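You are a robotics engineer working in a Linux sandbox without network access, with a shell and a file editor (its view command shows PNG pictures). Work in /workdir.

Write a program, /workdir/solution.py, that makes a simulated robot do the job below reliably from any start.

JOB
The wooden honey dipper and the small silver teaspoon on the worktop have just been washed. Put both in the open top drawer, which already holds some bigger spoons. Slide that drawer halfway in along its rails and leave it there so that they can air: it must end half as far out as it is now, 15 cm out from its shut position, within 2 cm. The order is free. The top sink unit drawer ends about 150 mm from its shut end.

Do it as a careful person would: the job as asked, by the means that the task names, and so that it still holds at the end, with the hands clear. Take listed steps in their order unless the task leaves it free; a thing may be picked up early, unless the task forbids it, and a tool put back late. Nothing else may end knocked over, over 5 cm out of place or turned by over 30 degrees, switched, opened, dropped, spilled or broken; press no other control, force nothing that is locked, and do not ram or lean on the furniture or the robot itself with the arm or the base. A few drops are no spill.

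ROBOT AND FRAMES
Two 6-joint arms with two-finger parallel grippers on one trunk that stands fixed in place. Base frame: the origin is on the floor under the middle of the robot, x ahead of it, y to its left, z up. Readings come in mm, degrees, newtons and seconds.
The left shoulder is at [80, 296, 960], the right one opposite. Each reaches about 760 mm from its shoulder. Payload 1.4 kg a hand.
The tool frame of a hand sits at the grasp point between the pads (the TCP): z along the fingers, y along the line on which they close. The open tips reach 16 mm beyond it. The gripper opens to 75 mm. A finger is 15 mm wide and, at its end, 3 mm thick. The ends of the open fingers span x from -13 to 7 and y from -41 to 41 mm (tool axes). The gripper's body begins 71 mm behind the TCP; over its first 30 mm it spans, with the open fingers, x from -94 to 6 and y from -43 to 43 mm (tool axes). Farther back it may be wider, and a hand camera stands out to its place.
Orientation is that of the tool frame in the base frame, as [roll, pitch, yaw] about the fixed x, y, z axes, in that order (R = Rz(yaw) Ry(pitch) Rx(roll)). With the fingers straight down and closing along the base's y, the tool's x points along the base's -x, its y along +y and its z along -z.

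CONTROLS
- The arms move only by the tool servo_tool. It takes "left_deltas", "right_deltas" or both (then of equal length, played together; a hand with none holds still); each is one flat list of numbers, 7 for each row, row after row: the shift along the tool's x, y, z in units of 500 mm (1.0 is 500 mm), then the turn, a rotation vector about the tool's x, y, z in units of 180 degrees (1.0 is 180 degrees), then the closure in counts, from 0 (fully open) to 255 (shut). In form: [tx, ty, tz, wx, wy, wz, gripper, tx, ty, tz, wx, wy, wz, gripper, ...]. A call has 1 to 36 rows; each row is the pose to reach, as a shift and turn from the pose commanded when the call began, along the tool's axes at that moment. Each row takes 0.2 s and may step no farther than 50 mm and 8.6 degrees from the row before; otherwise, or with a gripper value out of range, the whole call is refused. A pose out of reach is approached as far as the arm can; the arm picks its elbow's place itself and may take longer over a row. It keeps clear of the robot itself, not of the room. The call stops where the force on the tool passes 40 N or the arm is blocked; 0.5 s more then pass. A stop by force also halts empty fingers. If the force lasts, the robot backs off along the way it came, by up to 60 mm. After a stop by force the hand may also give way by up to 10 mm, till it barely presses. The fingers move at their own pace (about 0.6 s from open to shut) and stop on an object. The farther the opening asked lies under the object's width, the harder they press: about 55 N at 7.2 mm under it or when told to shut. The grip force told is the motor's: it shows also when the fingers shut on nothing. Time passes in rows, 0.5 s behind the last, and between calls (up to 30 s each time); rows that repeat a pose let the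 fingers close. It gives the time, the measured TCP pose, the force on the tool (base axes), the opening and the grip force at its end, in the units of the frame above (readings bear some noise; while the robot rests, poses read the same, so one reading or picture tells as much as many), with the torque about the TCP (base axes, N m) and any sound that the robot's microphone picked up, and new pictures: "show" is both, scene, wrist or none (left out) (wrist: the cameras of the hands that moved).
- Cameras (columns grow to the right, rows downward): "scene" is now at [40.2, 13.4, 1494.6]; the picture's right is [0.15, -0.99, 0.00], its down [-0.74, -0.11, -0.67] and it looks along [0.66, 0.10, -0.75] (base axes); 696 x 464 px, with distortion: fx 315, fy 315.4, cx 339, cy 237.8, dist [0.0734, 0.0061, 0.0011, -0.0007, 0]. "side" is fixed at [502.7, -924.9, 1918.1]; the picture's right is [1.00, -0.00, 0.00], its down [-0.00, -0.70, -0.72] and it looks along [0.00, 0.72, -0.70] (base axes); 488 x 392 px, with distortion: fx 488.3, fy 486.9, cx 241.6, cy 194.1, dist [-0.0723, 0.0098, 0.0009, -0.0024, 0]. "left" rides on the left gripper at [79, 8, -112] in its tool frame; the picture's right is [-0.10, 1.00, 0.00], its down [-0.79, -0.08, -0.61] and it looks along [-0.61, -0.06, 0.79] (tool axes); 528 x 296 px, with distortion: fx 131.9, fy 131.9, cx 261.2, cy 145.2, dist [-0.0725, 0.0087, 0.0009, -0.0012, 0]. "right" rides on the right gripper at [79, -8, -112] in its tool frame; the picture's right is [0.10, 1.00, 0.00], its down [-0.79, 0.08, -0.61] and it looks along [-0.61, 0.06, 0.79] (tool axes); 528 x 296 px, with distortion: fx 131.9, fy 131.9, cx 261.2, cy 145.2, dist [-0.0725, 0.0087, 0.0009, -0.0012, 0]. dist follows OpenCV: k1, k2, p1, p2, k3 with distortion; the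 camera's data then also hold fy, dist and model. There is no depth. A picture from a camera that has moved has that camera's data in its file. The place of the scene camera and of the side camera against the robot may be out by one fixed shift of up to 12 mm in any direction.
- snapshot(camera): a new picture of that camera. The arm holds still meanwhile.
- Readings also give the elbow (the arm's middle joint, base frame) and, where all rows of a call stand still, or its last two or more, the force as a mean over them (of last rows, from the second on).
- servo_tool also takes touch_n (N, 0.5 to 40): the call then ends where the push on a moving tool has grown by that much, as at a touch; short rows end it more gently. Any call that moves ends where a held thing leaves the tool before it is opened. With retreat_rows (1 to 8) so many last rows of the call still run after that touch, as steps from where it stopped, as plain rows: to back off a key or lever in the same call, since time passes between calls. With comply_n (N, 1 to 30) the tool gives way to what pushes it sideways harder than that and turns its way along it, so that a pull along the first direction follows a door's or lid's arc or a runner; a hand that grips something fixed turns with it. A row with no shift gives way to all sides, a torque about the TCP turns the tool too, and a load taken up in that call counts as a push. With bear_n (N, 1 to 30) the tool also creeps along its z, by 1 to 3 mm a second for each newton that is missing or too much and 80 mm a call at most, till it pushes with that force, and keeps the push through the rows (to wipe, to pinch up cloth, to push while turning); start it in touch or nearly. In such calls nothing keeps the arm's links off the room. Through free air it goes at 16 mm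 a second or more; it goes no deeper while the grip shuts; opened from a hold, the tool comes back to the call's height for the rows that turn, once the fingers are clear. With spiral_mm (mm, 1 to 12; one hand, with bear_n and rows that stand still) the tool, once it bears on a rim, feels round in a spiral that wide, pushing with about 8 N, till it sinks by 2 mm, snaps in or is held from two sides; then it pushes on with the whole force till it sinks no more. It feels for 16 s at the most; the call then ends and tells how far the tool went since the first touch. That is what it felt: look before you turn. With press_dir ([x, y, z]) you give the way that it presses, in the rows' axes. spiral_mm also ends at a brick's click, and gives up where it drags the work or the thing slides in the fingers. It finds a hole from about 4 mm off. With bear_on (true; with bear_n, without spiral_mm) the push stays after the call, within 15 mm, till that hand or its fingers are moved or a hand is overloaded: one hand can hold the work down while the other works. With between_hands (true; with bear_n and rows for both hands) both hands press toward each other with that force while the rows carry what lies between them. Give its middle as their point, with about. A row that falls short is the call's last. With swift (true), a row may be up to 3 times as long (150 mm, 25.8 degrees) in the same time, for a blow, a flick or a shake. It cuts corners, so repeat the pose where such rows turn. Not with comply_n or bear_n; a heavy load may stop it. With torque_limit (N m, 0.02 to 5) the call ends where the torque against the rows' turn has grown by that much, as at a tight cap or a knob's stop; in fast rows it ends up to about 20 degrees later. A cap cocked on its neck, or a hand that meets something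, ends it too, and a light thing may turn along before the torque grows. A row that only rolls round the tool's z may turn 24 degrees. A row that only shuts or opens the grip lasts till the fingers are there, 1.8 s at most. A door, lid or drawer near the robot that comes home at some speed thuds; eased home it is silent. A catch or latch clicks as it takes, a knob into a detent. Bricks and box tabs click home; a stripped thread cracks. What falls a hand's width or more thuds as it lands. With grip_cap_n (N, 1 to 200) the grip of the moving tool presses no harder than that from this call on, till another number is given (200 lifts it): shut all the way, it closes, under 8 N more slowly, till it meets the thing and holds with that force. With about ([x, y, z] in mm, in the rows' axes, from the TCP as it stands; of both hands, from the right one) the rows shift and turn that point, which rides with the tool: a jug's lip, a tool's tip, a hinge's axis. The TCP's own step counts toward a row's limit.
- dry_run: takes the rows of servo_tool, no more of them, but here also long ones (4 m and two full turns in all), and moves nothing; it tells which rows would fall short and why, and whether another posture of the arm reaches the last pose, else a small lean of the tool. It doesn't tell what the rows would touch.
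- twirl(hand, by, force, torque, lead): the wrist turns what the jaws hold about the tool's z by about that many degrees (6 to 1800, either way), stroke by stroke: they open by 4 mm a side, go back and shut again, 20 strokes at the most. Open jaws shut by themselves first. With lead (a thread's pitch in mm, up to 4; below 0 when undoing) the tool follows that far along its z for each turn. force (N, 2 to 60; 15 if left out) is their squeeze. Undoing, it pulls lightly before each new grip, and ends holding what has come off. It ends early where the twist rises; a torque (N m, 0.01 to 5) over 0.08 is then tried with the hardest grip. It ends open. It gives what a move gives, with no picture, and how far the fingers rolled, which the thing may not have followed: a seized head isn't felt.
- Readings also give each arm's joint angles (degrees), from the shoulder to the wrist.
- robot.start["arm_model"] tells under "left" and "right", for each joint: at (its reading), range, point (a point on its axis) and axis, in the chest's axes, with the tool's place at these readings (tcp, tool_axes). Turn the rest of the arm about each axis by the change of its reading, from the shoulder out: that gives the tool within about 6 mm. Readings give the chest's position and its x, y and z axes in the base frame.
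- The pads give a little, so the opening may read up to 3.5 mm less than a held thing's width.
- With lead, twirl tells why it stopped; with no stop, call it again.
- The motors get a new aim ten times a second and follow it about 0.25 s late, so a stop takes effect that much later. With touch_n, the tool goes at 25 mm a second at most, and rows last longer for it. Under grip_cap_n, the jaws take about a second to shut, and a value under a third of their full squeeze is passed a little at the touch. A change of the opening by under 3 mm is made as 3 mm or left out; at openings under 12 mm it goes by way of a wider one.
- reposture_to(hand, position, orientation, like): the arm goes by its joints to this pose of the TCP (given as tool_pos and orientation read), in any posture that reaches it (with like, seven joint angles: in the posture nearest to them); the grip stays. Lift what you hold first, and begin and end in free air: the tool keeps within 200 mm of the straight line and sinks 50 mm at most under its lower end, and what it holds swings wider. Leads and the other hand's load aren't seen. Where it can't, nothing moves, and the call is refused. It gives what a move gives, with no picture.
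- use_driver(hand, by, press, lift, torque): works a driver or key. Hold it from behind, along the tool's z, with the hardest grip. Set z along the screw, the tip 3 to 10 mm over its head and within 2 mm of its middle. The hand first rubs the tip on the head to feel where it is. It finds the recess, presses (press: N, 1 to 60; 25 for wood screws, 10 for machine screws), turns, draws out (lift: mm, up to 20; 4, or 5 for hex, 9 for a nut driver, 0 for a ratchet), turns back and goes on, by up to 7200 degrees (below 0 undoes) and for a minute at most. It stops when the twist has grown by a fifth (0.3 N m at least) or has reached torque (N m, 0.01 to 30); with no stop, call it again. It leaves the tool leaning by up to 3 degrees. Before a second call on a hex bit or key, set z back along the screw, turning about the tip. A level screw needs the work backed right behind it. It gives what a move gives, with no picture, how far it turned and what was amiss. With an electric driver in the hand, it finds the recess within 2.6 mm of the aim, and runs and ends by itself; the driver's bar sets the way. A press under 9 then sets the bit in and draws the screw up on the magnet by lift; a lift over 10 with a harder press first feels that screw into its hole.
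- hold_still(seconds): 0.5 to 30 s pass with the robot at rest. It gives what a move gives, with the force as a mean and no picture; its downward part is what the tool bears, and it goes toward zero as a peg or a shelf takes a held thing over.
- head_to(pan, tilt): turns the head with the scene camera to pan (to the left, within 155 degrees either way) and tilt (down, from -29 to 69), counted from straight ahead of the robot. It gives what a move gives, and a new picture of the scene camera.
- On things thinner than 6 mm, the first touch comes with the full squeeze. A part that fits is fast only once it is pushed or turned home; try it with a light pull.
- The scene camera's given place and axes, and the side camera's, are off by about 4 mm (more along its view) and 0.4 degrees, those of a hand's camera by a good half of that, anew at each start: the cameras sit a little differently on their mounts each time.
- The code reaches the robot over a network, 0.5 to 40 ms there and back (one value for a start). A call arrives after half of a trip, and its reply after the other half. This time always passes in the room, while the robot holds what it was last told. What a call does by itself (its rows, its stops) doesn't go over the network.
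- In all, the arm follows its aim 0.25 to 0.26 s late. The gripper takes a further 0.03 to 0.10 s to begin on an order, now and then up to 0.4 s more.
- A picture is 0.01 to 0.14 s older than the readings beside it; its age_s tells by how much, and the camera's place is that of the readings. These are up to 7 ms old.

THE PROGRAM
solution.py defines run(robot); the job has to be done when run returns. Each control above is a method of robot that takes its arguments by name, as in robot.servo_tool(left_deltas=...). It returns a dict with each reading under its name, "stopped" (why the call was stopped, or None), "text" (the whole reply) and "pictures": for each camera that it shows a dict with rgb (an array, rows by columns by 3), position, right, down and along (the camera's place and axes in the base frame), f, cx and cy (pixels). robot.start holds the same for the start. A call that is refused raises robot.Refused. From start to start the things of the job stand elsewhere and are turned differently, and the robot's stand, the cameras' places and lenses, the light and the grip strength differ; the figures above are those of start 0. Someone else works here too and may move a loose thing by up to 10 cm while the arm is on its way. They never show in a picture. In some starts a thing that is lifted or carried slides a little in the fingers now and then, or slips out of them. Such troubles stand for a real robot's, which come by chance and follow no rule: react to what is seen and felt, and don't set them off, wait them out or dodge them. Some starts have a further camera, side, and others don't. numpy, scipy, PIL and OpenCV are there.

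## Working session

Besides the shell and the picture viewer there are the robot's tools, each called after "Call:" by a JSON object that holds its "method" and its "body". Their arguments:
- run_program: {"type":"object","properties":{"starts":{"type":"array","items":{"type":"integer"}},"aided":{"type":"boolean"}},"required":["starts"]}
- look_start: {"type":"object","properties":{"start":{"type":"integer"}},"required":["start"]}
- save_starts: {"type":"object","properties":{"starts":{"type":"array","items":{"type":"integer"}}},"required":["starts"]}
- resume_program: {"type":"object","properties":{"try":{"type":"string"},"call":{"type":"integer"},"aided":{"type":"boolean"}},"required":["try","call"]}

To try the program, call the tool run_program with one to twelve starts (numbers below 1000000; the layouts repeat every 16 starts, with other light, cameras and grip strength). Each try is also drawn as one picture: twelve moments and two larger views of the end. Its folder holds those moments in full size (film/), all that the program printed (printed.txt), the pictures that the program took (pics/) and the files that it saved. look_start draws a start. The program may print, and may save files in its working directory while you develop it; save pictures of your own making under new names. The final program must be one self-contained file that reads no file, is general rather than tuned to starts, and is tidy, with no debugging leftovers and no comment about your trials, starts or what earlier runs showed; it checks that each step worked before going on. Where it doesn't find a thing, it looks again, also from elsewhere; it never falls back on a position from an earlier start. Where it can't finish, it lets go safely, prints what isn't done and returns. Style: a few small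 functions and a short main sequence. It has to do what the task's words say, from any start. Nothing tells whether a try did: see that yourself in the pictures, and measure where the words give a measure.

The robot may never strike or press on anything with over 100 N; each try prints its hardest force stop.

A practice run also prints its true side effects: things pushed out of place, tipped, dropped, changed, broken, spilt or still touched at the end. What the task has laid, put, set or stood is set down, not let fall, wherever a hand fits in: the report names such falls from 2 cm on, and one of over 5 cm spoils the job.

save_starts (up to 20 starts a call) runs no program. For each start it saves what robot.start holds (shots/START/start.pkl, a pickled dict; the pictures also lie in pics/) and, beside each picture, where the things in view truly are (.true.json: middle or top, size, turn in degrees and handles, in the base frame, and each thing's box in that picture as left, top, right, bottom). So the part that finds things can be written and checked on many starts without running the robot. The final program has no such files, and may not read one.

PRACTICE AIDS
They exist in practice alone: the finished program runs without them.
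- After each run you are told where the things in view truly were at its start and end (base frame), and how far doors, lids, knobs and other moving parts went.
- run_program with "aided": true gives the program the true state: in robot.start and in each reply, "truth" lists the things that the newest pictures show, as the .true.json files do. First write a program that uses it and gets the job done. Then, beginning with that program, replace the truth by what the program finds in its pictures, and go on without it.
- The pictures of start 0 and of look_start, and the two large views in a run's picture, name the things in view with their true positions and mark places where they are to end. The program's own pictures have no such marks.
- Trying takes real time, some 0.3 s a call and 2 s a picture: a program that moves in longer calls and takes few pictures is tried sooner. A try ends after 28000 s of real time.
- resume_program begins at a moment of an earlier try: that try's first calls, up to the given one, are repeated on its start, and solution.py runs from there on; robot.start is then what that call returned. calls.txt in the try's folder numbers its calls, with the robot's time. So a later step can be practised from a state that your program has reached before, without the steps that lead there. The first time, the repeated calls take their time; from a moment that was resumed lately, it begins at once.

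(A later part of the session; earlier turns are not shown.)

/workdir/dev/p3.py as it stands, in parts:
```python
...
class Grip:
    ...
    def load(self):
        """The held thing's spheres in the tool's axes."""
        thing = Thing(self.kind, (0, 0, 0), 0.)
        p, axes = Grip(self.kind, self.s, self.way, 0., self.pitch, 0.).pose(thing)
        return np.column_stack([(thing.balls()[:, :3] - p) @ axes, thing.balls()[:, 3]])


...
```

Call:
{"method": "run_program", "body": {"starts": [100,101,102,103,104,105,106,107,108,109,110,111]}}

```text
start 100: the program ran to its end; ended at 133 s after 64 calls; force stops 0; side effects: none; picture: runs/018_start100/film.png
truly, at the start (base frame, mm): honey dipper middle [590.0, 159.0, 922.0], turned 79.0 degrees; top sink unit drawer inside top [686.0, 9.0, 768.0], turned -45.0 degrees; teaspoon middle [530.0, 330.0, 917.0], turned 85.0 degrees; top sink unit drawer middle [639.0, -38.0, 787.0], slid to 300.0 (shut 0.0, open 475.0); spoon middle [467.0, 71.0, 776.0], turned 48.0 degrees; spoon middle [516.0, 35.0, 776.0], turned 43.0 degrees; bar spoon middle [721.0, -99.0, 771.0], turned 44.0 degrees
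truly, at the end (base frame, mm): honey dipper middle [726.0, 47.0, 779.0], turned 178.0 degrees; teaspoon middle [649.0, 92.0, 775.0], turned 33.0 degrees; top sink unit drawer middle [743.0, 67.0, 787.0], slid to 151.7 (shut 0.0, open 475.0); tap spout middle [495.0, 849.0, 1182.0], turned to 0.0 degrees (shut 0.0, open 60.0); tap lever middle [592.0, 862.0, 982.0], turned to 0.0 degrees (shut 0.0, open 40.0); washing-up liquid middle [825.0, 614.0, 1019.0], turned -45.0 degrees; cap of the washing-up liquid middle [825.0, 614.0, 1126.0], turned -45.0 degrees; spray bottle trigger middle [855.0, 528.0, 1135.0], turned to -0.0 degrees (shut 0.0, open 20.0); spoon middle [572.0, 176.0, 776.0], turned 48.0 degrees
truly, parts that move: top sink unit drawer slides from 0 (shut) to 475 (open) mm: 300 at the start, 151.7 to 300 on the way, 151.7 at the end; second sink unit drawer slides from 0 (shut) to 475 (open) mm: 0 at the start, 0 to 0 on the way, 0 at the end; third sink unit drawer slides from 0 (shut) to 475 (open) mm: 0 at the start, 0 to 0 on the way, 0 at the end; spray bottle trigger turns from 0 (shut) to 20 (open) degrees: -0 at the start, -0 to -0 on the way, -0 at the end; tap spout turns from 0 (shut) to 60 (open) degrees: 0 at the start, 0 to 0 on the way, 0 at the end; tap lever turns from 0 (shut) to 40 (open) degrees: 0 at the start, 0 to 0 on the way, 0 at the end
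The drawer stands 151 mm out.
honey dipper: done
teaspoon: done
drawer: done

start 101: the program ran to its end; ended at 161 s after 82 calls; force stops 0; side effects: none; picture: runs/018_start101/film.png
truly, at the start (base frame, mm): honey dipper middle [576.0, 185.0, 922.0], turned -155.0 degrees; top sink unit drawer inside top [756.0, -62.0, 768.0], turned -45.0 degrees; teaspoon middle [677.0, 319.0, 917.0], turned -174.0 degrees; top sink unit drawer middle [709.0, -109.0, 787.0], slid to 300.0 (shut 0.0, open 475.0); spoon middle [537.0, 0.0, 776.0], turned 48.0 degrees; spoon middle [587.0, -35.0, 776.0], turned 43.0 degrees
truly, at the end (base frame, mm): honey dipper middle [708.0, -28.0, 778.0], turned 85.0 degrees; teaspoon middle [776.0, 2.0, 775.0], turned 107.0 degrees; top sink unit drawer middle [815.0, -3.0, 787.0], slid to 150.9 (shut 0.0, open 475.0); tap spout middle [566.0, 778.0, 1182.0], turned to 0.0 degrees (shut 0.0, open 60.0); tap lever middle [663.0, 791.0, 982.0], turned to 0.0 degrees (shut 0.0, open 40.0)
truly, parts that move: top sink unit drawer slides from 0 (shut) to 475 (open) mm: 300 at the start, 150.9 to 300 on the way, 150.9 at the end; second sink unit drawer slides from 0 (shut) to 475 (open) mm: 0 at the start, 0 to 0 on the way, 0 at the end; spray bottle trigger turns from 0 (shut) to 20 (open) degrees: -0 at the start, -0 to -0 on the way, -0 at the end; tap spout turns from 0 (shut) to 60 (open) degrees: 0 at the start, 0 to 0 on the way, 0 at the end; tap lever turns from 0 (shut) to 40 (open) degrees: 0 at the start, 0 to 0 on the way, 0 at the end; third sink unit drawer slides from 0 (shut) to 475 (open) mm: 0 at the start, 0 to 0 on the way, 0 at the end
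The drawer stands 151 mm out.
honey dipper: done
teaspoon: done
drawer: done

start 102: the program ran to its end; ended at 139 s after 62 calls; force stops 0; side effects: none; picture: runs/018_start102/film.png
truly, at the start (base frame, mm): honey dipper middle [618.0, 130.0, 922.0], turned 20.0 degrees; top sink unit drawer inside top [756.0, -62.0, 768.0], turned -45.0 degrees; teaspoon middle [576.0, 325.0, 917.0], turned -94.0 degrees; top sink unit drawer middle [709.0, -109.0, 787.0], slid to 300.0 (shut 0.0, open 475.0); spoon middle [537.0, 0.0, 776.0], turned 48.0 degrees; spoon middle [587.0, -35.0, 776.0], turned 43.0 degrees
truly, at the end (base frame, mm): honey dipper middle [744.0, 20.0, 779.0], turned 1.0 degrees; teaspoon middle [644.0, 67.0, 775.0], turned -138.0 degrees; top sink unit drawer middle [815.0, -3.0, 787.0], slid to 150.1 (shut 0.0, open 475.0); tap spout middle [566.0, 778.0, 1182.0], turned to 0.0 degrees (shut 0.0, open 60.0); tap lever middle [663.0, 791.0, 982.0], turned to 0.0 degrees (shut 0.0, open 40.0); washing-up liquid middle [842.0, 598.0, 1019.0], turned -45.0 degrees; cap of the washing-up liquid middle [842.0, 598.0, 1126.0], turned -45.0 degrees; spray bottle trigger middle [873.0, 510.0, 1135.0], turned to -0.0 degrees (shut 0.0, open 20.0); spray bottle middle [899.0, 484.0, 1045.0], turned -45.0 degrees
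truly, parts that move: top sink unit drawer slides from 0 (shut) to 475 (open) mm: 300 at the start, 150.1 to 300 on the way, 150.1 at the end; second sink unit drawer slides from 0 (shut) to 475 (open) mm: 0 at the start, 0 to 0 on the way, 0 at the end; spray bottle trigger turns from 0 (shut) to 20 (open) degrees: -0 at the start, -0 to -0 on the way, -0 at the end; tap spout turns from 0 (shut) to 60 (open) degrees: 0 at the start, 0 to 0 on the way, 0 at the end; tap lever turns from 0 (shut) to 40 (open) degrees: 0 at the start, 0 to 0 on the way, 0 at the end
The drawer stands 150 mm out.
honey dipper: done
teaspoon: done
drawer: done

start 103: the program ran to its end; ended at 157 s after 78 calls; force stops 0; side effects: none; picture: runs/018_start103/film.png
truly, at the start (base frame, mm): honey dipper middle [701.0, 132.0, 922.0], turned -142.0 degrees; top sink unit drawer inside top [756.0, -62.0, 768.0], turned -45.0 degrees; teaspoon middle [559.0, 237.0, 917.0], turned -32.0 degrees; top sink unit drawer middle [709.0, -109.0, 787.0], slid to 300.0 (shut 0.0, open 475.0); spoon middle [537.0, 0.0, 776.0], turned 48.0 degrees; spoon middle [587.0, -35.0, 776.0], turned 43.0 degrees
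truly, at the end (base frame, mm): honey dipper middle [754.0, 18.0, 779.0], turned 173.0 degrees; top sink unit drawer inside top [862.0, 43.0, 768.0], turned -45.0 degrees; teaspoon middle [724.0, -36.0, 775.0], turned -14.0 degrees; top sink unit drawer middle [815.0, -4.0, 787.0], slid to 151.0 (shut 0.0, open 475.0); tap spout middle [566.0, 778.0, 1182.0], turned to 0.0 degrees (shut 0.0, open 60.0); tap lever middle [663.0, 791.0, 982.0], turned to 0.0 degrees (shut 0.0, open 40.0); washing-up liquid middle [895.0, 544.0, 1019.0], turned -45.0 degrees; cap of the washing-up liquid middle [895.0, 544.0, 1126.0], turned -45.0 degrees
truly, parts that move: top sink unit drawer slides from 0 (shut) to 475 (open) mm: 300 at the start, 151 to 300 on the way, 151 at the end; second sink unit drawer slides from 0 (shut) to 475 (open) mm: 0 at the start, 0 to 0 on the way, 0 at the end; tap spout turns from 0 (shut) to 60 (open) degrees: 0 at the start, 0 to 0 on the way, 0 at the end; tap lever turns from 0 (shut) to 40 (open) degrees: 0 at the start, 0 to 0 on the way, 0 at the end
The drawer stands 151 mm out.
honey dipper: done
teaspoon: done
drawer: done

start 104: the program ran to its end; ended at 134 s after 61 calls; force stops 0; side effects: none; picture: runs/018_start104/film.png
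truly, at the start (base frame, mm): honey dipper middle [194.0, 552.0, 922.0], turned -154.0 degrees; top sink unit drawer inside top [479.0, 491.0, 768.0], turned 0.0 degrees; teaspoon middle [94.0, 687.0, 917.0], turned 162.0 degrees; top sink unit drawer middle [479.0, 425.0, 787.0], slid to 300.0 (shut 0.0, open 475.0); spoon middle [340.0, 390.0, 776.0], turned 88.0 degrees; spoon middle [280.0, 380.0, 776.0], turned 93.0 degrees; bar spoon middle [580.0, 440.0, 771.0], turned 89.0 degrees; used mug middle [620.0, 568.0, 957.0], turned 90.0 degrees; measuring cup middle [670.0, 620.0, 793.0], turned 95.0 degrees
truly, at the end (base frame, mm): honey dipper middle [417.0, 514.0, 779.0], turned -121.0 degrees; teaspoon middle [527.0, 497.0, 775.0], turned -92.0 degrees; top sink unit drawer middle [479.0, 574.0, 787.0], slid to 150.9 (shut 0.0, open 475.0); tap spout middle [-250.0, 950.0, 1182.0], turned to 0.0 degrees (shut 0.0, open 60.0)
truly, parts that move: top sink unit drawer slides from 0 (shut) to 475 (open) mm: 300 at the start, 150.9 to 300 on the way, 150.9 at the end; tap spout turns from 0 (shut) to 60 (open) degrees: 0 at the start, 0 to 0 on the way, 0 at the end; second sink unit drawer slides from 0 (shut) to 475 (open) mm: 0 at the start, 0 to 0 on the way, 0 at the end; spray bottle trigger turns from 0 (shut) to 20 (open) degrees: -0 at the start, -0 to -0 on the way, -0 at the end; tap lever turns from 0 (shut) to 40 (open) degrees: 0 at the start, 0 to 0 on the way, 0 at the end
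The drawer stands 150 mm out.
honey dipper: done
teaspoon: done
drawer: done

start 105: the program ran to its end; ended at 131 s after 62 calls; force stops 0; side effects: none; picture: runs/018_start105/film.png
truly, at the start (base frame, mm): honey dipper middle [703.0, 204.0, 922.0], turned -139.0 degrees; top sink unit drawer inside top [756.0, -62.0, 768.0], turned -45.0 degrees; teaspoon middle [501.0, 243.0, 917.0], turned 139.0 degrees; top sink unit drawer middle [709.0, -109.0, 787.0], slid to 300.0 (shut 0.0, open 475.0); spoon middle [537.0, 0.0, 776.0], turned 48.0 degrees; spoon middle [587.0, -35.0, 776.0], turned 43.0 degrees
truly, at the end (base frame, mm): honey dipper middle [753.0, 23.0, 775.0], turned 176.0 degrees; top sink unit drawer inside top [862.0, 44.0, 768.0], turned -45.0 degrees; teaspoon middle [697.0, -41.0, 775.0], turned 169.0 degrees; top sink unit drawer middle [815.0, -3.0, 787.0], slid to 150.7 (shut 0.0, open 475.0); tap spout middle [566.0, 778.0, 1182.0], turned to 0.0 degrees (shut 0.0, open 60.0); tap lever middle [663.0, 791.0, 982.0], turned to 0.0 degrees (shut 0.0, open 40.0)
truly, parts that move: top sink unit drawer slides from 0 (shut) to 475 (open) mm: 300 at the start, 150.7 to 300 on the way, 150.7 at the end; spray bottle trigger turns from 0 (shut) to 20 (open) degrees: -0 at the start, -0 to -0 on the way, -0 at the end; second sink unit drawer slides from 0 (shut) to 475 (open) mm: 0 at the start, 0 to 0 on the way, 0 at the end; tap spout turns from 0 (shut) to 60 (open) degrees: 0 at the start, 0 to 0 on the way, 0 at the end; tap lever turns from 0 (shut) to 40 (open) degrees: 0 at the start, 0 to 0 on the way, 0 at the end
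The drawer stands 150 mm out.
honey dipper: done
teaspoon: done
drawer: done

start 106: the program ran to its end; ended at 126 s after 64 calls; force stops 0; side effects: none; picture: runs/018_start106/film.png
truly, at the start (base frame, mm): honey dipper middle [633.0, 243.0, 922.0], turned -144.0 degrees; top sink unit drawer inside top [686.0, 9.0, 768.0], turned -45.0 degrees; teaspoon middle [539.0, 273.0, 917.0], turned 40.0 degrees; top sink unit drawer middle [639.0, -38.0, 787.0], slid to 300.0 (shut 0.0, open 475.0); spoon middle [467.0, 71.0, 776.0], turned 48.0 degrees; spoon middle [516.0, 35.0, 776.0], turned 43.0 degrees; bar spoon middle [721.0, -99.0, 771.0], turned 44.0 degrees
truly, at the end (base frame, mm): honey dipper middle [690.0, 21.0, 779.0], turned 166.0 degrees; teaspoon middle [663.0, 85.0, 775.0], turned 17.0 degrees; top sink unit drawer middle [744.0, 67.0, 787.0], slid to 151.2 (shut 0.0, open 475.0); washing-up liquid middle [768.0, 612.0, 1019.0], turned -45.0 degrees; cap of the washing-up liquid middle [768.0, 612.0, 1126.0], turned -45.0 degrees; spray bottle trigger middle [798.0, 525.0, 1135.0], turned to -0.0 degrees (shut 0.0, open 20.0); spray bottle middle [824.0, 500.0, 1045.0], turned -45.0 degrees
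truly, parts that move: top sink unit drawer slides from 0 (shut) to 475 (open) mm: 300 at the start, 151.2 to 300 on the way, 151.2 at the end; spray bottle trigger turns from 0 (shut) to 20 (open) degrees: -0 at the start, -0 to -0 on the way, -0 at the end; second sink unit drawer slides from 0 (shut) to 475 (open) mm: 0 at the start, 0 to 0 on the way, 0 at the end; tap spout turns from 0 (shut) to 60 (open) degrees: 0 at the start, 0 to 0 on the way, 0 at the end; tap lever turns from 0 (shut) to 40 (open) degrees: 0 at the start, 0 to 0 on the way, 0 at the end
The drawer stands 152 mm out.
honey dipper: done
teaspoon: done
drawer: done

start 107: the program ran to its end; ended at 132 s after 64 calls; force stops 0; side effects: none; picture: runs/018_start107/film.png
truly, at the start (base frame, mm): honey dipper middle [241.0, 533.0, 922.0], turned 62.0 degrees; top sink unit drawer inside top [479.0, 491.0, 768.0], turned 0.0 degrees; teaspoon middle [126.0, 632.0, 917.0], turned 106.0 degrees; top sink unit drawer middle [479.0, 425.0, 787.0], slid to 300.0 (shut 0.0, open 475.0); spoon middle [280.0, 380.0, 776.0], turned 93.0 degrees; spoon middle [340.0, 390.0, 776.0], turned 88.0 degrees; spray bottle middle [195.0, 978.0, 1045.0], turned 0.0 degrees
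truly, at the end (base frame, mm): honey dipper middle [456.0, 501.0, 779.0], turned 74.0 degrees; teaspoon middle [526.0, 521.0, 775.0], turned 87.0 degrees; top sink unit drawer middle [479.0, 574.0, 787.0], slid to 150.5 (shut 0.0, open 475.0); tap spout middle [-250.0, 950.0, 1182.0], turned to 0.0 degrees (shut 0.0, open 60.0)
truly, parts that move: top sink unit drawer slides from 0 (shut) to 475 (open) mm: 300 at the start, 150.5 to 300 on the way, 150.5 at the end; spray bottle trigger turns from 0 (shut) to 20 (open) degrees: -0 at the start, -0 to -0 on the way, -0 at the end; tap spout turns from 0 (shut) to 60 (open) degrees: 0 at the start, 0 to 0 on the way, 0 at the end; second sink unit drawer slides from 0 (shut) to 475 (open) mm: 0 at the start, 0 to 0 on the way, 0 at the end
The drawer stands 150 mm out.
honey dipper: done
teaspoon: done
drawer: done

start 108: the program ran to its end; ended at 125 s after 62 calls; force stops 0; side effects: none; picture: runs/018_start108/film.png
truly, at the start (base frame, mm): honey dipper middle [545.0, 250.0, 922.0], turned -147.0 degrees; top sink unit drawer inside top [686.0, 9.0, 768.0], turned -45.0 degrees; teaspoon middle [607.0, 342.0, 917.0], turned 143.0 degrees; top sink unit drawer middle [639.0, -38.0, 787.0], slid to 300.0 (shut 0.0, open 475.0); spoon middle [467.0, 71.0, 776.0], turned 48.0 degrees; spoon middle [516.0, 35.0, 776.0], turned 43.0 degrees; bar spoon middle [721.0, -99.0, 771.0], turned 44.0 degrees
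truly, at the end (base frame, mm): honey dipper middle [639.0, 14.0, 779.0], turned 151.0 degrees; top sink unit drawer inside top [791.0, 114.0, 768.0], turned -45.0 degrees; teaspoon middle [688.0, 82.0, 775.0], turned 158.0 degrees; top sink unit drawer middle [744.0, 67.0, 787.0], slid to 151.1 (shut 0.0, open 475.0); washing-up liquid middle [764.0, 608.0, 1019.0], turned -45.0 degrees; cap of the washing-up liquid middle [764.0, 608.0, 1126.0], turned -45.0 degrees; tap spout middle [495.0, 849.0, 1182.0], turned to 0.0 degrees (shut 0.0, open 60.0); spray bottle trigger middle [794.0, 521.0, 1135.0], turned to -0.0 degrees (shut 0.0, open 20.0); tap lever middle [592.0, 862.0, 982.0], turned to 0.0 degrees (shut 0.0, open 40.0); spray bottle middle [820.0, 495.0, 1045.0], turned -45.0 degrees
truly, parts that move: top sink unit drawer slides from 0 (shut) to 475 (open) mm: 300 at the start, 151.1 to 300 on the way, 151.1 at the end; spray bottle trigger turns from 0 (shut) to 20 (open) degrees: -0 at the start, -0 to -0 on the way, -0 at the end; second sink unit drawer slides from 0 (shut) to 475 (open) mm: 0 at the start, 0 to 0 on the way, 0 at the end; third sink unit drawer slides from 0 (shut) to 475 (open) mm: 0 at the start, 0 to 0 on the way, 0 at the end; tap spout turns from 0 (shut) to 60 (open) degrees: 0 at the start, 0 to 0 on the way, 0 at the end; tap lever turns from 0 (shut) to 40 (open) degrees: 0 at the start, 0 to 0 on the way, 0 at the end
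The drawer stands 151 mm out.
honey dipper: done
teaspoon: done
drawer: done

start 109: the program ran to its end; ended at 141 s after 63 calls; force stops 0; side effects: none; picture: runs/018_start109/film.png
truly, at the start (base frame, mm): honey dipper middle [350.0, 562.0, 922.0], turned -122.0 degrees; top sink unit drawer inside top [479.0, 491.0, 768.0], turned 0.0 degrees; teaspoon middle [69.0, 593.0, 917.0], turned 64.0 degrees; top sink unit drawer middle [479.0, 425.0, 787.0], slid to 300.0 (shut 0.0, open 475.0); spoon middle [280.0, 380.0, 776.0], turned 93.0 degrees; spoon middle [340.0, 390.0, 776.0], turned 88.0 degrees
truly, at the end (base frame, mm): honey dipper middle [442.0, 536.0, 779.0], turned -136.0 degrees; teaspoon middle [514.0, 501.0, 775.0], turned 72.0 degrees; top sink unit drawer middle [479.0, 573.0, 787.0], slid to 151.0 (shut 0.0, open 475.0); tap spout middle [-250.0, 950.0, 1182.0], turned to 0.0 degrees (shut 0.0, open 60.0)
truly, parts that move: top sink unit drawer slides from 0 (shut) to 475 (open) mm: 300 at the start, 151 to 300 on the way, 151 at the end; tap spout turns from 0 (shut) to 60 (open) degrees: 0 at the start, 0 to 0 on the way, 0 at the end; second sink unit drawer slides from 0 (shut) to 475 (open) mm: 0 at the start, 0 to 0 on the way, 0 at the end
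The drawer stands 151 mm out.
honey dipper: done
teaspoon: done
drawer: done

start 110: the program ran to its end; ended at 162 s after 80 calls; force stops 0; side effects: none; picture: runs/018_start110/film.png
truly, at the start (base frame, mm): honey dipper middle [554.0, 230.0, 922.0], turned -17.0 degrees; top sink unit drawer inside top [686.0, 9.0, 768.0], turned -45.0 degrees; teaspoon middle [558.0, 414.0, 917.0], turned 136.0 degrees; top sink unit drawer middle [639.0, -38.0, 787.0], slid to 300.0 (shut 0.0, open 475.0); spoon middle [467.0, 71.0, 776.0], turned 48.0 degrees; spoon middle [516.0, 35.0, 776.0], turned 43.0 degrees; bar spoon middle [721.0, -99.0, 771.0], turned 44.0 degrees
truly, at the end (base frame, mm): honey dipper middle [666.0, 45.0, 779.0], turned -2.0 degrees; top sink unit drawer inside top [790.0, 114.0, 768.0], turned -45.0 degrees; teaspoon middle [680.0, 89.0, 775.0], turned 179.0 degrees; top sink unit drawer middle [743.0, 67.0, 787.0], slid to 151.6 (shut 0.0, open 475.0)
truly, parts that move: top sink unit drawer slides from 0 (shut) to 475 (open) mm: 300 at the start, 151.6 to 300 on the way, 151.6 at the end; second sink unit drawer slides from 0 (shut) to 475 (open) mm: 0 at the start, 0 to 0 on the way, 0 at the end; spray bottle trigger turns from 0 (shut) to 20 (open) degrees: -0 at the start, -0 to -0 on the way, -0 at the end; tap spout turns from 0 (shut) to 60 (open) degrees: 0 at the start, 0 to 0 on the way, 0 at the end; tap lever turns from 0 (shut) to 40 (open) degrees: 0 at the start, 0 to 0 on the way, 0 at the end; third sink unit drawer slides from 0 (shut) to 475 (open) mm: 0 at the start, 0 to 0 on the way, 0 at the end
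The drawer stands 151 mm out.
honey dipper: done
teaspoon: done
drawer: done

start 111: the program ran to its end; ended at 129 s after 62 calls; force stops 0; side effects: none; picture: runs/018_start111/film.png
truly, at the start (base frame, mm): honey dipper middle [548.0, 226.0, 922.0], turned -97.0 degrees; top sink unit drawer inside top [686.0, 9.0, 768.0], turned -45.0 degrees; teaspoon middle [604.0, 379.0, 917.0], turned 88.0 degrees; top sink unit drawer middle [639.0, -38.0, 787.0], slid to 300.0 (shut 0.0, open 475.0); spoon middle [467.0, 71.0, 776.0], turned 48.0 degrees; spoon middle [516.0, 35.0, 776.0], turned 43.0 degrees; bar spoon middle [721.0, -99.0, 771.0], turned 44.0 degrees
truly, at the end (base frame, mm): honey dipper middle [630.0, 57.0, 779.0], turned -109.0 degrees; teaspoon middle [698.0, 21.0, 776.0], turned -89.0 degrees; top sink unit drawer middle [744.0, 67.0, 787.0], slid to 151.2 (shut 0.0, open 475.0); tap spout middle [495.0, 849.0, 1182.0], turned to 0.0 degrees (shut 0.0, open 60.0); washing-up liquid middle [772.0, 668.0, 1019.0], turned -45.0 degrees; cap of the washing-up liquid middle [772.0, 668.0, 1126.0], turned -45.0 degrees; spray bottle trigger middle [803.0, 580.0, 1135.0], turned to -0.0 degrees (shut 0.0, open 20.0); tap lever middle [592.0, 862.0, 982.0], turned to 0.0 degrees (shut 0.0, open 40.0); spray bottle middle [829.0, 554.0, 1045.0], turned -45.0 degrees; spoon middle [572.0, 176.0, 776.0], turned 48.0 degrees
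truly, parts that move: top sink unit drawer slides from 0 (shut) to 475 (open) mm: 300 at the start, 151.2 to 300 on the way, 151.2 at the end; second sink unit drawer slides from 0 (shut) to 475 (open) mm: 0 at the start, 0 to 0 on the way, 0 at the end; spray bottle trigger turns from 0 (shut) to 20 (open) degrees: -0 at the start, -0 to -0 on the way, -0 at the end; tap spout turns from 0 (shut) to 60 (open) degrees: 0 at the start, 0 to 0 on the way, 0 at the end; tap lever turns from 0 (shut) to 40 (open) degrees: 0 at the start, 0 to 0 on the way, 0 at the end
The drawer stands 151 mm out.
honey dipper: done
teaspoon: done
drawer: done
```

```bash
cd /workdir && python3 dev/sum.py '018_*' | grep -E "^0|!!|RAKE|SHORT|TRACE" | cut -c1-330; cat > /tmp/pf.py <<'EOF'
import pickle,glob,numpy as np,sys
for d in sorted(glob.glob('/workdir/runs/01[4-9]_*')+glob.glob('/workdir/runs/010_*')):
    try: L=pickle.load(open(d+'/log.pkl','rb'))
    except Exception as e: continue
    f=[np.linalg.norm(r['right_ft_force']) for k,kw,r in L[5:] if k=='servo_tool' and 'right_deltas' in kw]
    g=[np.linalg.norm(r['left_ft_force']) for k,kw,r in L[5:] if k=='servo_tool' and 'left_deltas' in kw]
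    if f: print(d.split('_')[-1],round(max(f)),round(max(g)),end=' | ')
EOF
python3 /tmp/pf.py; ls runs/018_start104/film
```

```text
018_start100: hW1.05 tW1.13
018_start101: hW1.06 tW0.88
  [32] tea (-327,519,231) c26 s-5 k0 p40 r0 tW0.85 >(-329,516,230) z0/-6 w4.6 !![47] (row 6 the held thing left the tool tW0.85
018_start102: hW1.07 tW0.61
018_start103: hW1.08 tW0.82
  [29] tea (-353,376,13) c21 s-5 k0 p40 r0 tW0.92 >(-356,379,12) z-1/-13 w0.0 !![40] the teaspoon is not in the hand tW0.74
018_start104: hW1.15 tW0.83
018_start105: hW1.03 tW1.06
018_start106: hW1.02 tW1.10
018_start107: hW0.98 tW0.98
018_start108: hW1.04 tW1.02 fit0.48
018_start109: hW1.19 tW1.05
018_start110: hW1.10 tW1.05
  [29] tea (-372,504,181) c3 s-5 k0 p35 r0 tW1.02 >(-380,504,180) z-1/-13 w0.0 !![42] the teaspoon is not in the hand tW1.01
018_start111: hW1.19 tW1.12
start16 13 14 | start19 10 9 | start20 10 9 | start24 13 14 | start26 14 14 | start27 17 12 | start28 10 12 | start29 18 12 | start30 9 16 | start31 16 11 | start32 10 17 | start33 11 15 | start34 9 17 | start37 9 18 | start38 9 16 | start39 9 12 | start41 9 14 | start49 9 16 | start50 9 17 | start55 10 13 | start57 8 12 | start71 10 17 | start55 10 16 | start55 8 15 | start0 13 18 | start1 11 18 | start2 9 17 | start5 8 17 | start6 9 13 | start7 9 17 | start9 9 14 | start100 10 16 | start101 7 14 | start102 8 15 | start103 12 11 | start104 11 14 | start105 9 15 | start106 11 12 | start107 10 11 | start108 11 12 | start109 14 12 | start110 10 15 | start111 11 12 | 00_0s.png
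01_14s.png
02_21s.png
03_41s.png
04_53s.png
05_66s.png
06_78s.png
07_93s.png
08_105s.png
09_122s.png
10_133s.png
11_134s.png
```

View /workdir/runs/018_start104/film.png

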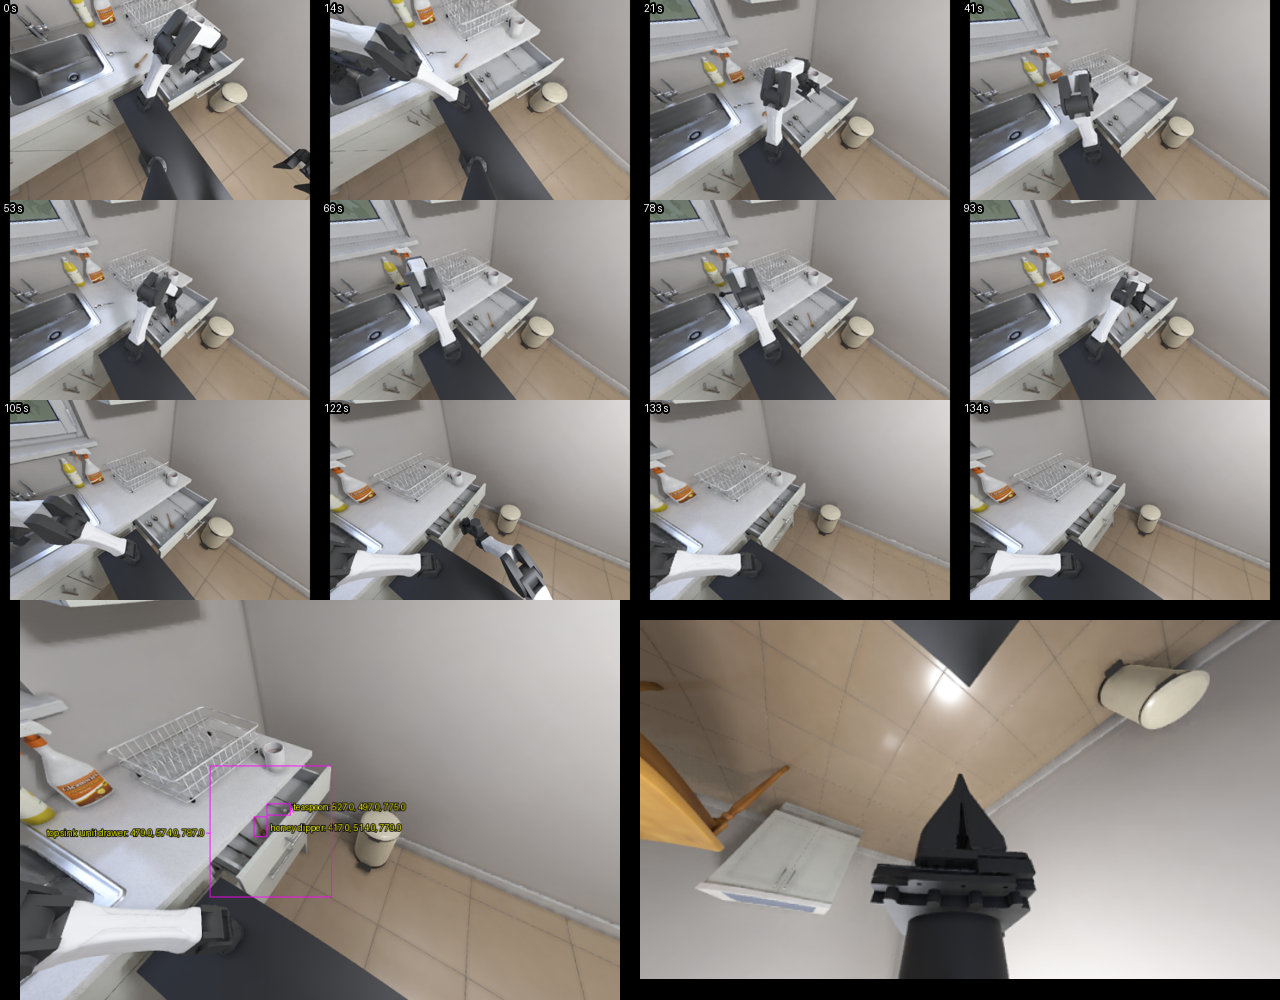

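```bash
cd /workdir && python3 dev/sum.py '018_start10[123]' '018_start110' | cut -c1-260; grep spot runs/018_start102/notes.txt | head -3;  ls runs/018_start102/pics | head
```

```text
018_start101: hW1.06 tW0.88
  [11] hon (-301,356,251) c18 s10 k0 p35 r0 hW1.10 >(-303,356,251) z-4/-8 w6.4 w6.2 lay c16 (-60,150,135) w6.2 z13/-4 w6.2 hD1.10
  [32] tea (-327,519,231) c26 s-5 k0 p40 r0 tW0.85 >(-329,516,230) z0/-6 w4.6 !![47] (row 6 the held thing left the tool tW0.85
  [51] tea (-333,518,229) c25 s-5 k0 p40 r0 tW0.61 >(-334,512,226) z-4/-11 w5.2 w5.2 lay c23 (-36,210,150) w5.2 z5/-3 w5.2 tD0.78 hW0.02 tW0.36
  push 100 144 149 149
018_start102: hW1.07 tW0.61
  [11] hon (-229,354,65) c27 s-25 k0 p40 r0 hW1.05 >(-231,354,66) z0/-13 w6.8 w6.8 lay c19 (-60,210,45) w6.8 z5/-4 w6.8 hD0.82
  [29] tea (-395,451,309) c24 s-5 k0 p-15 r15 tW0.90 >(-402,453,312) z2/-13 w5.7 w5.7 lay c19 (-168,170,270) w5.7 z1/-4 w5.7 tD0.38 hW0.04 tW0.46
  push 102 145 150 150
018_start103: hW1.08 tW0.82
  [11] hon (-177,407,263) c32 s10 k-18 p50 r-15 hW0.66 >(-179,401,263) z4/-13 w6.3 w6.3 lay c18 (-60,210,225) w6.3 z5/-2 w6.3 hD0.92
  [29] tea (-353,376,13) c21 s-5 k0 p40 r0 tW0.92 >(-356,379,12) z-1/-13 w0.0 !![40] the teaspoon is not in the hand tW0.74
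  [45] tea (-300,346,14) c21 s-5 k0 p40 r0 tW0.91 >(-306,344,12) z-0/-13 w5.9 w5.9 lay c18 (-48,150,30) w5.9 z2/-4 w5.9 tD0.20 hW0.00 tW0.36
  push 101 145 149 149
018_start110: hW1.10 tW1.05
  [11] hon (-248,371,29) c6 s10 k0 p30 r0 hW1.26 >(-248,373,29) z-0/-11 w6.2 w6.2 lay c4 (-36,170,45) w6.2 z6/-2 w6.2 hD1.06
  [29] tea (-372,504,181) c3 s-5 k0 p35 r0 tW1.02 >(-380,504,180) z-1/-13 w0.0 !![42] the teaspoon is not in the hand tW1.01
  [47] tea (-380,411,164) c3 s-5 k0 p35 r0 tW0.99 >(-386,412,164) z-1/-12 w5.6 w5.6 lay c1 (-60,210,225) w5.5 z2/-4 w5.5 tD0.69 hW0.00 tW0.27
  push 106 145 149 149
[5]   spot honey dipper 910.0 [(1.07, ([-229.2,  353.8]), (64.75)), (0.78, ([-225.6,  360.1]), (243.25))]
[5]   spot teaspoon 910.0 [(0.61, ([-395.4,  450.7]), (309.25)), (0.48, ([-90.4, 509.7]), (189.25))]
[13]   spot honey dipper 910.0 [(1.05, ([-231. ,  354.1]), (66.0)), (0.69, ([-221.5,  371.9]), (244.75))]
000_left.json
000_left.png
000_right.json
000_right.png
000_scene.json
000_scene.png
000_side.json
000_side.png
006_scene.json
006_scene.png
```

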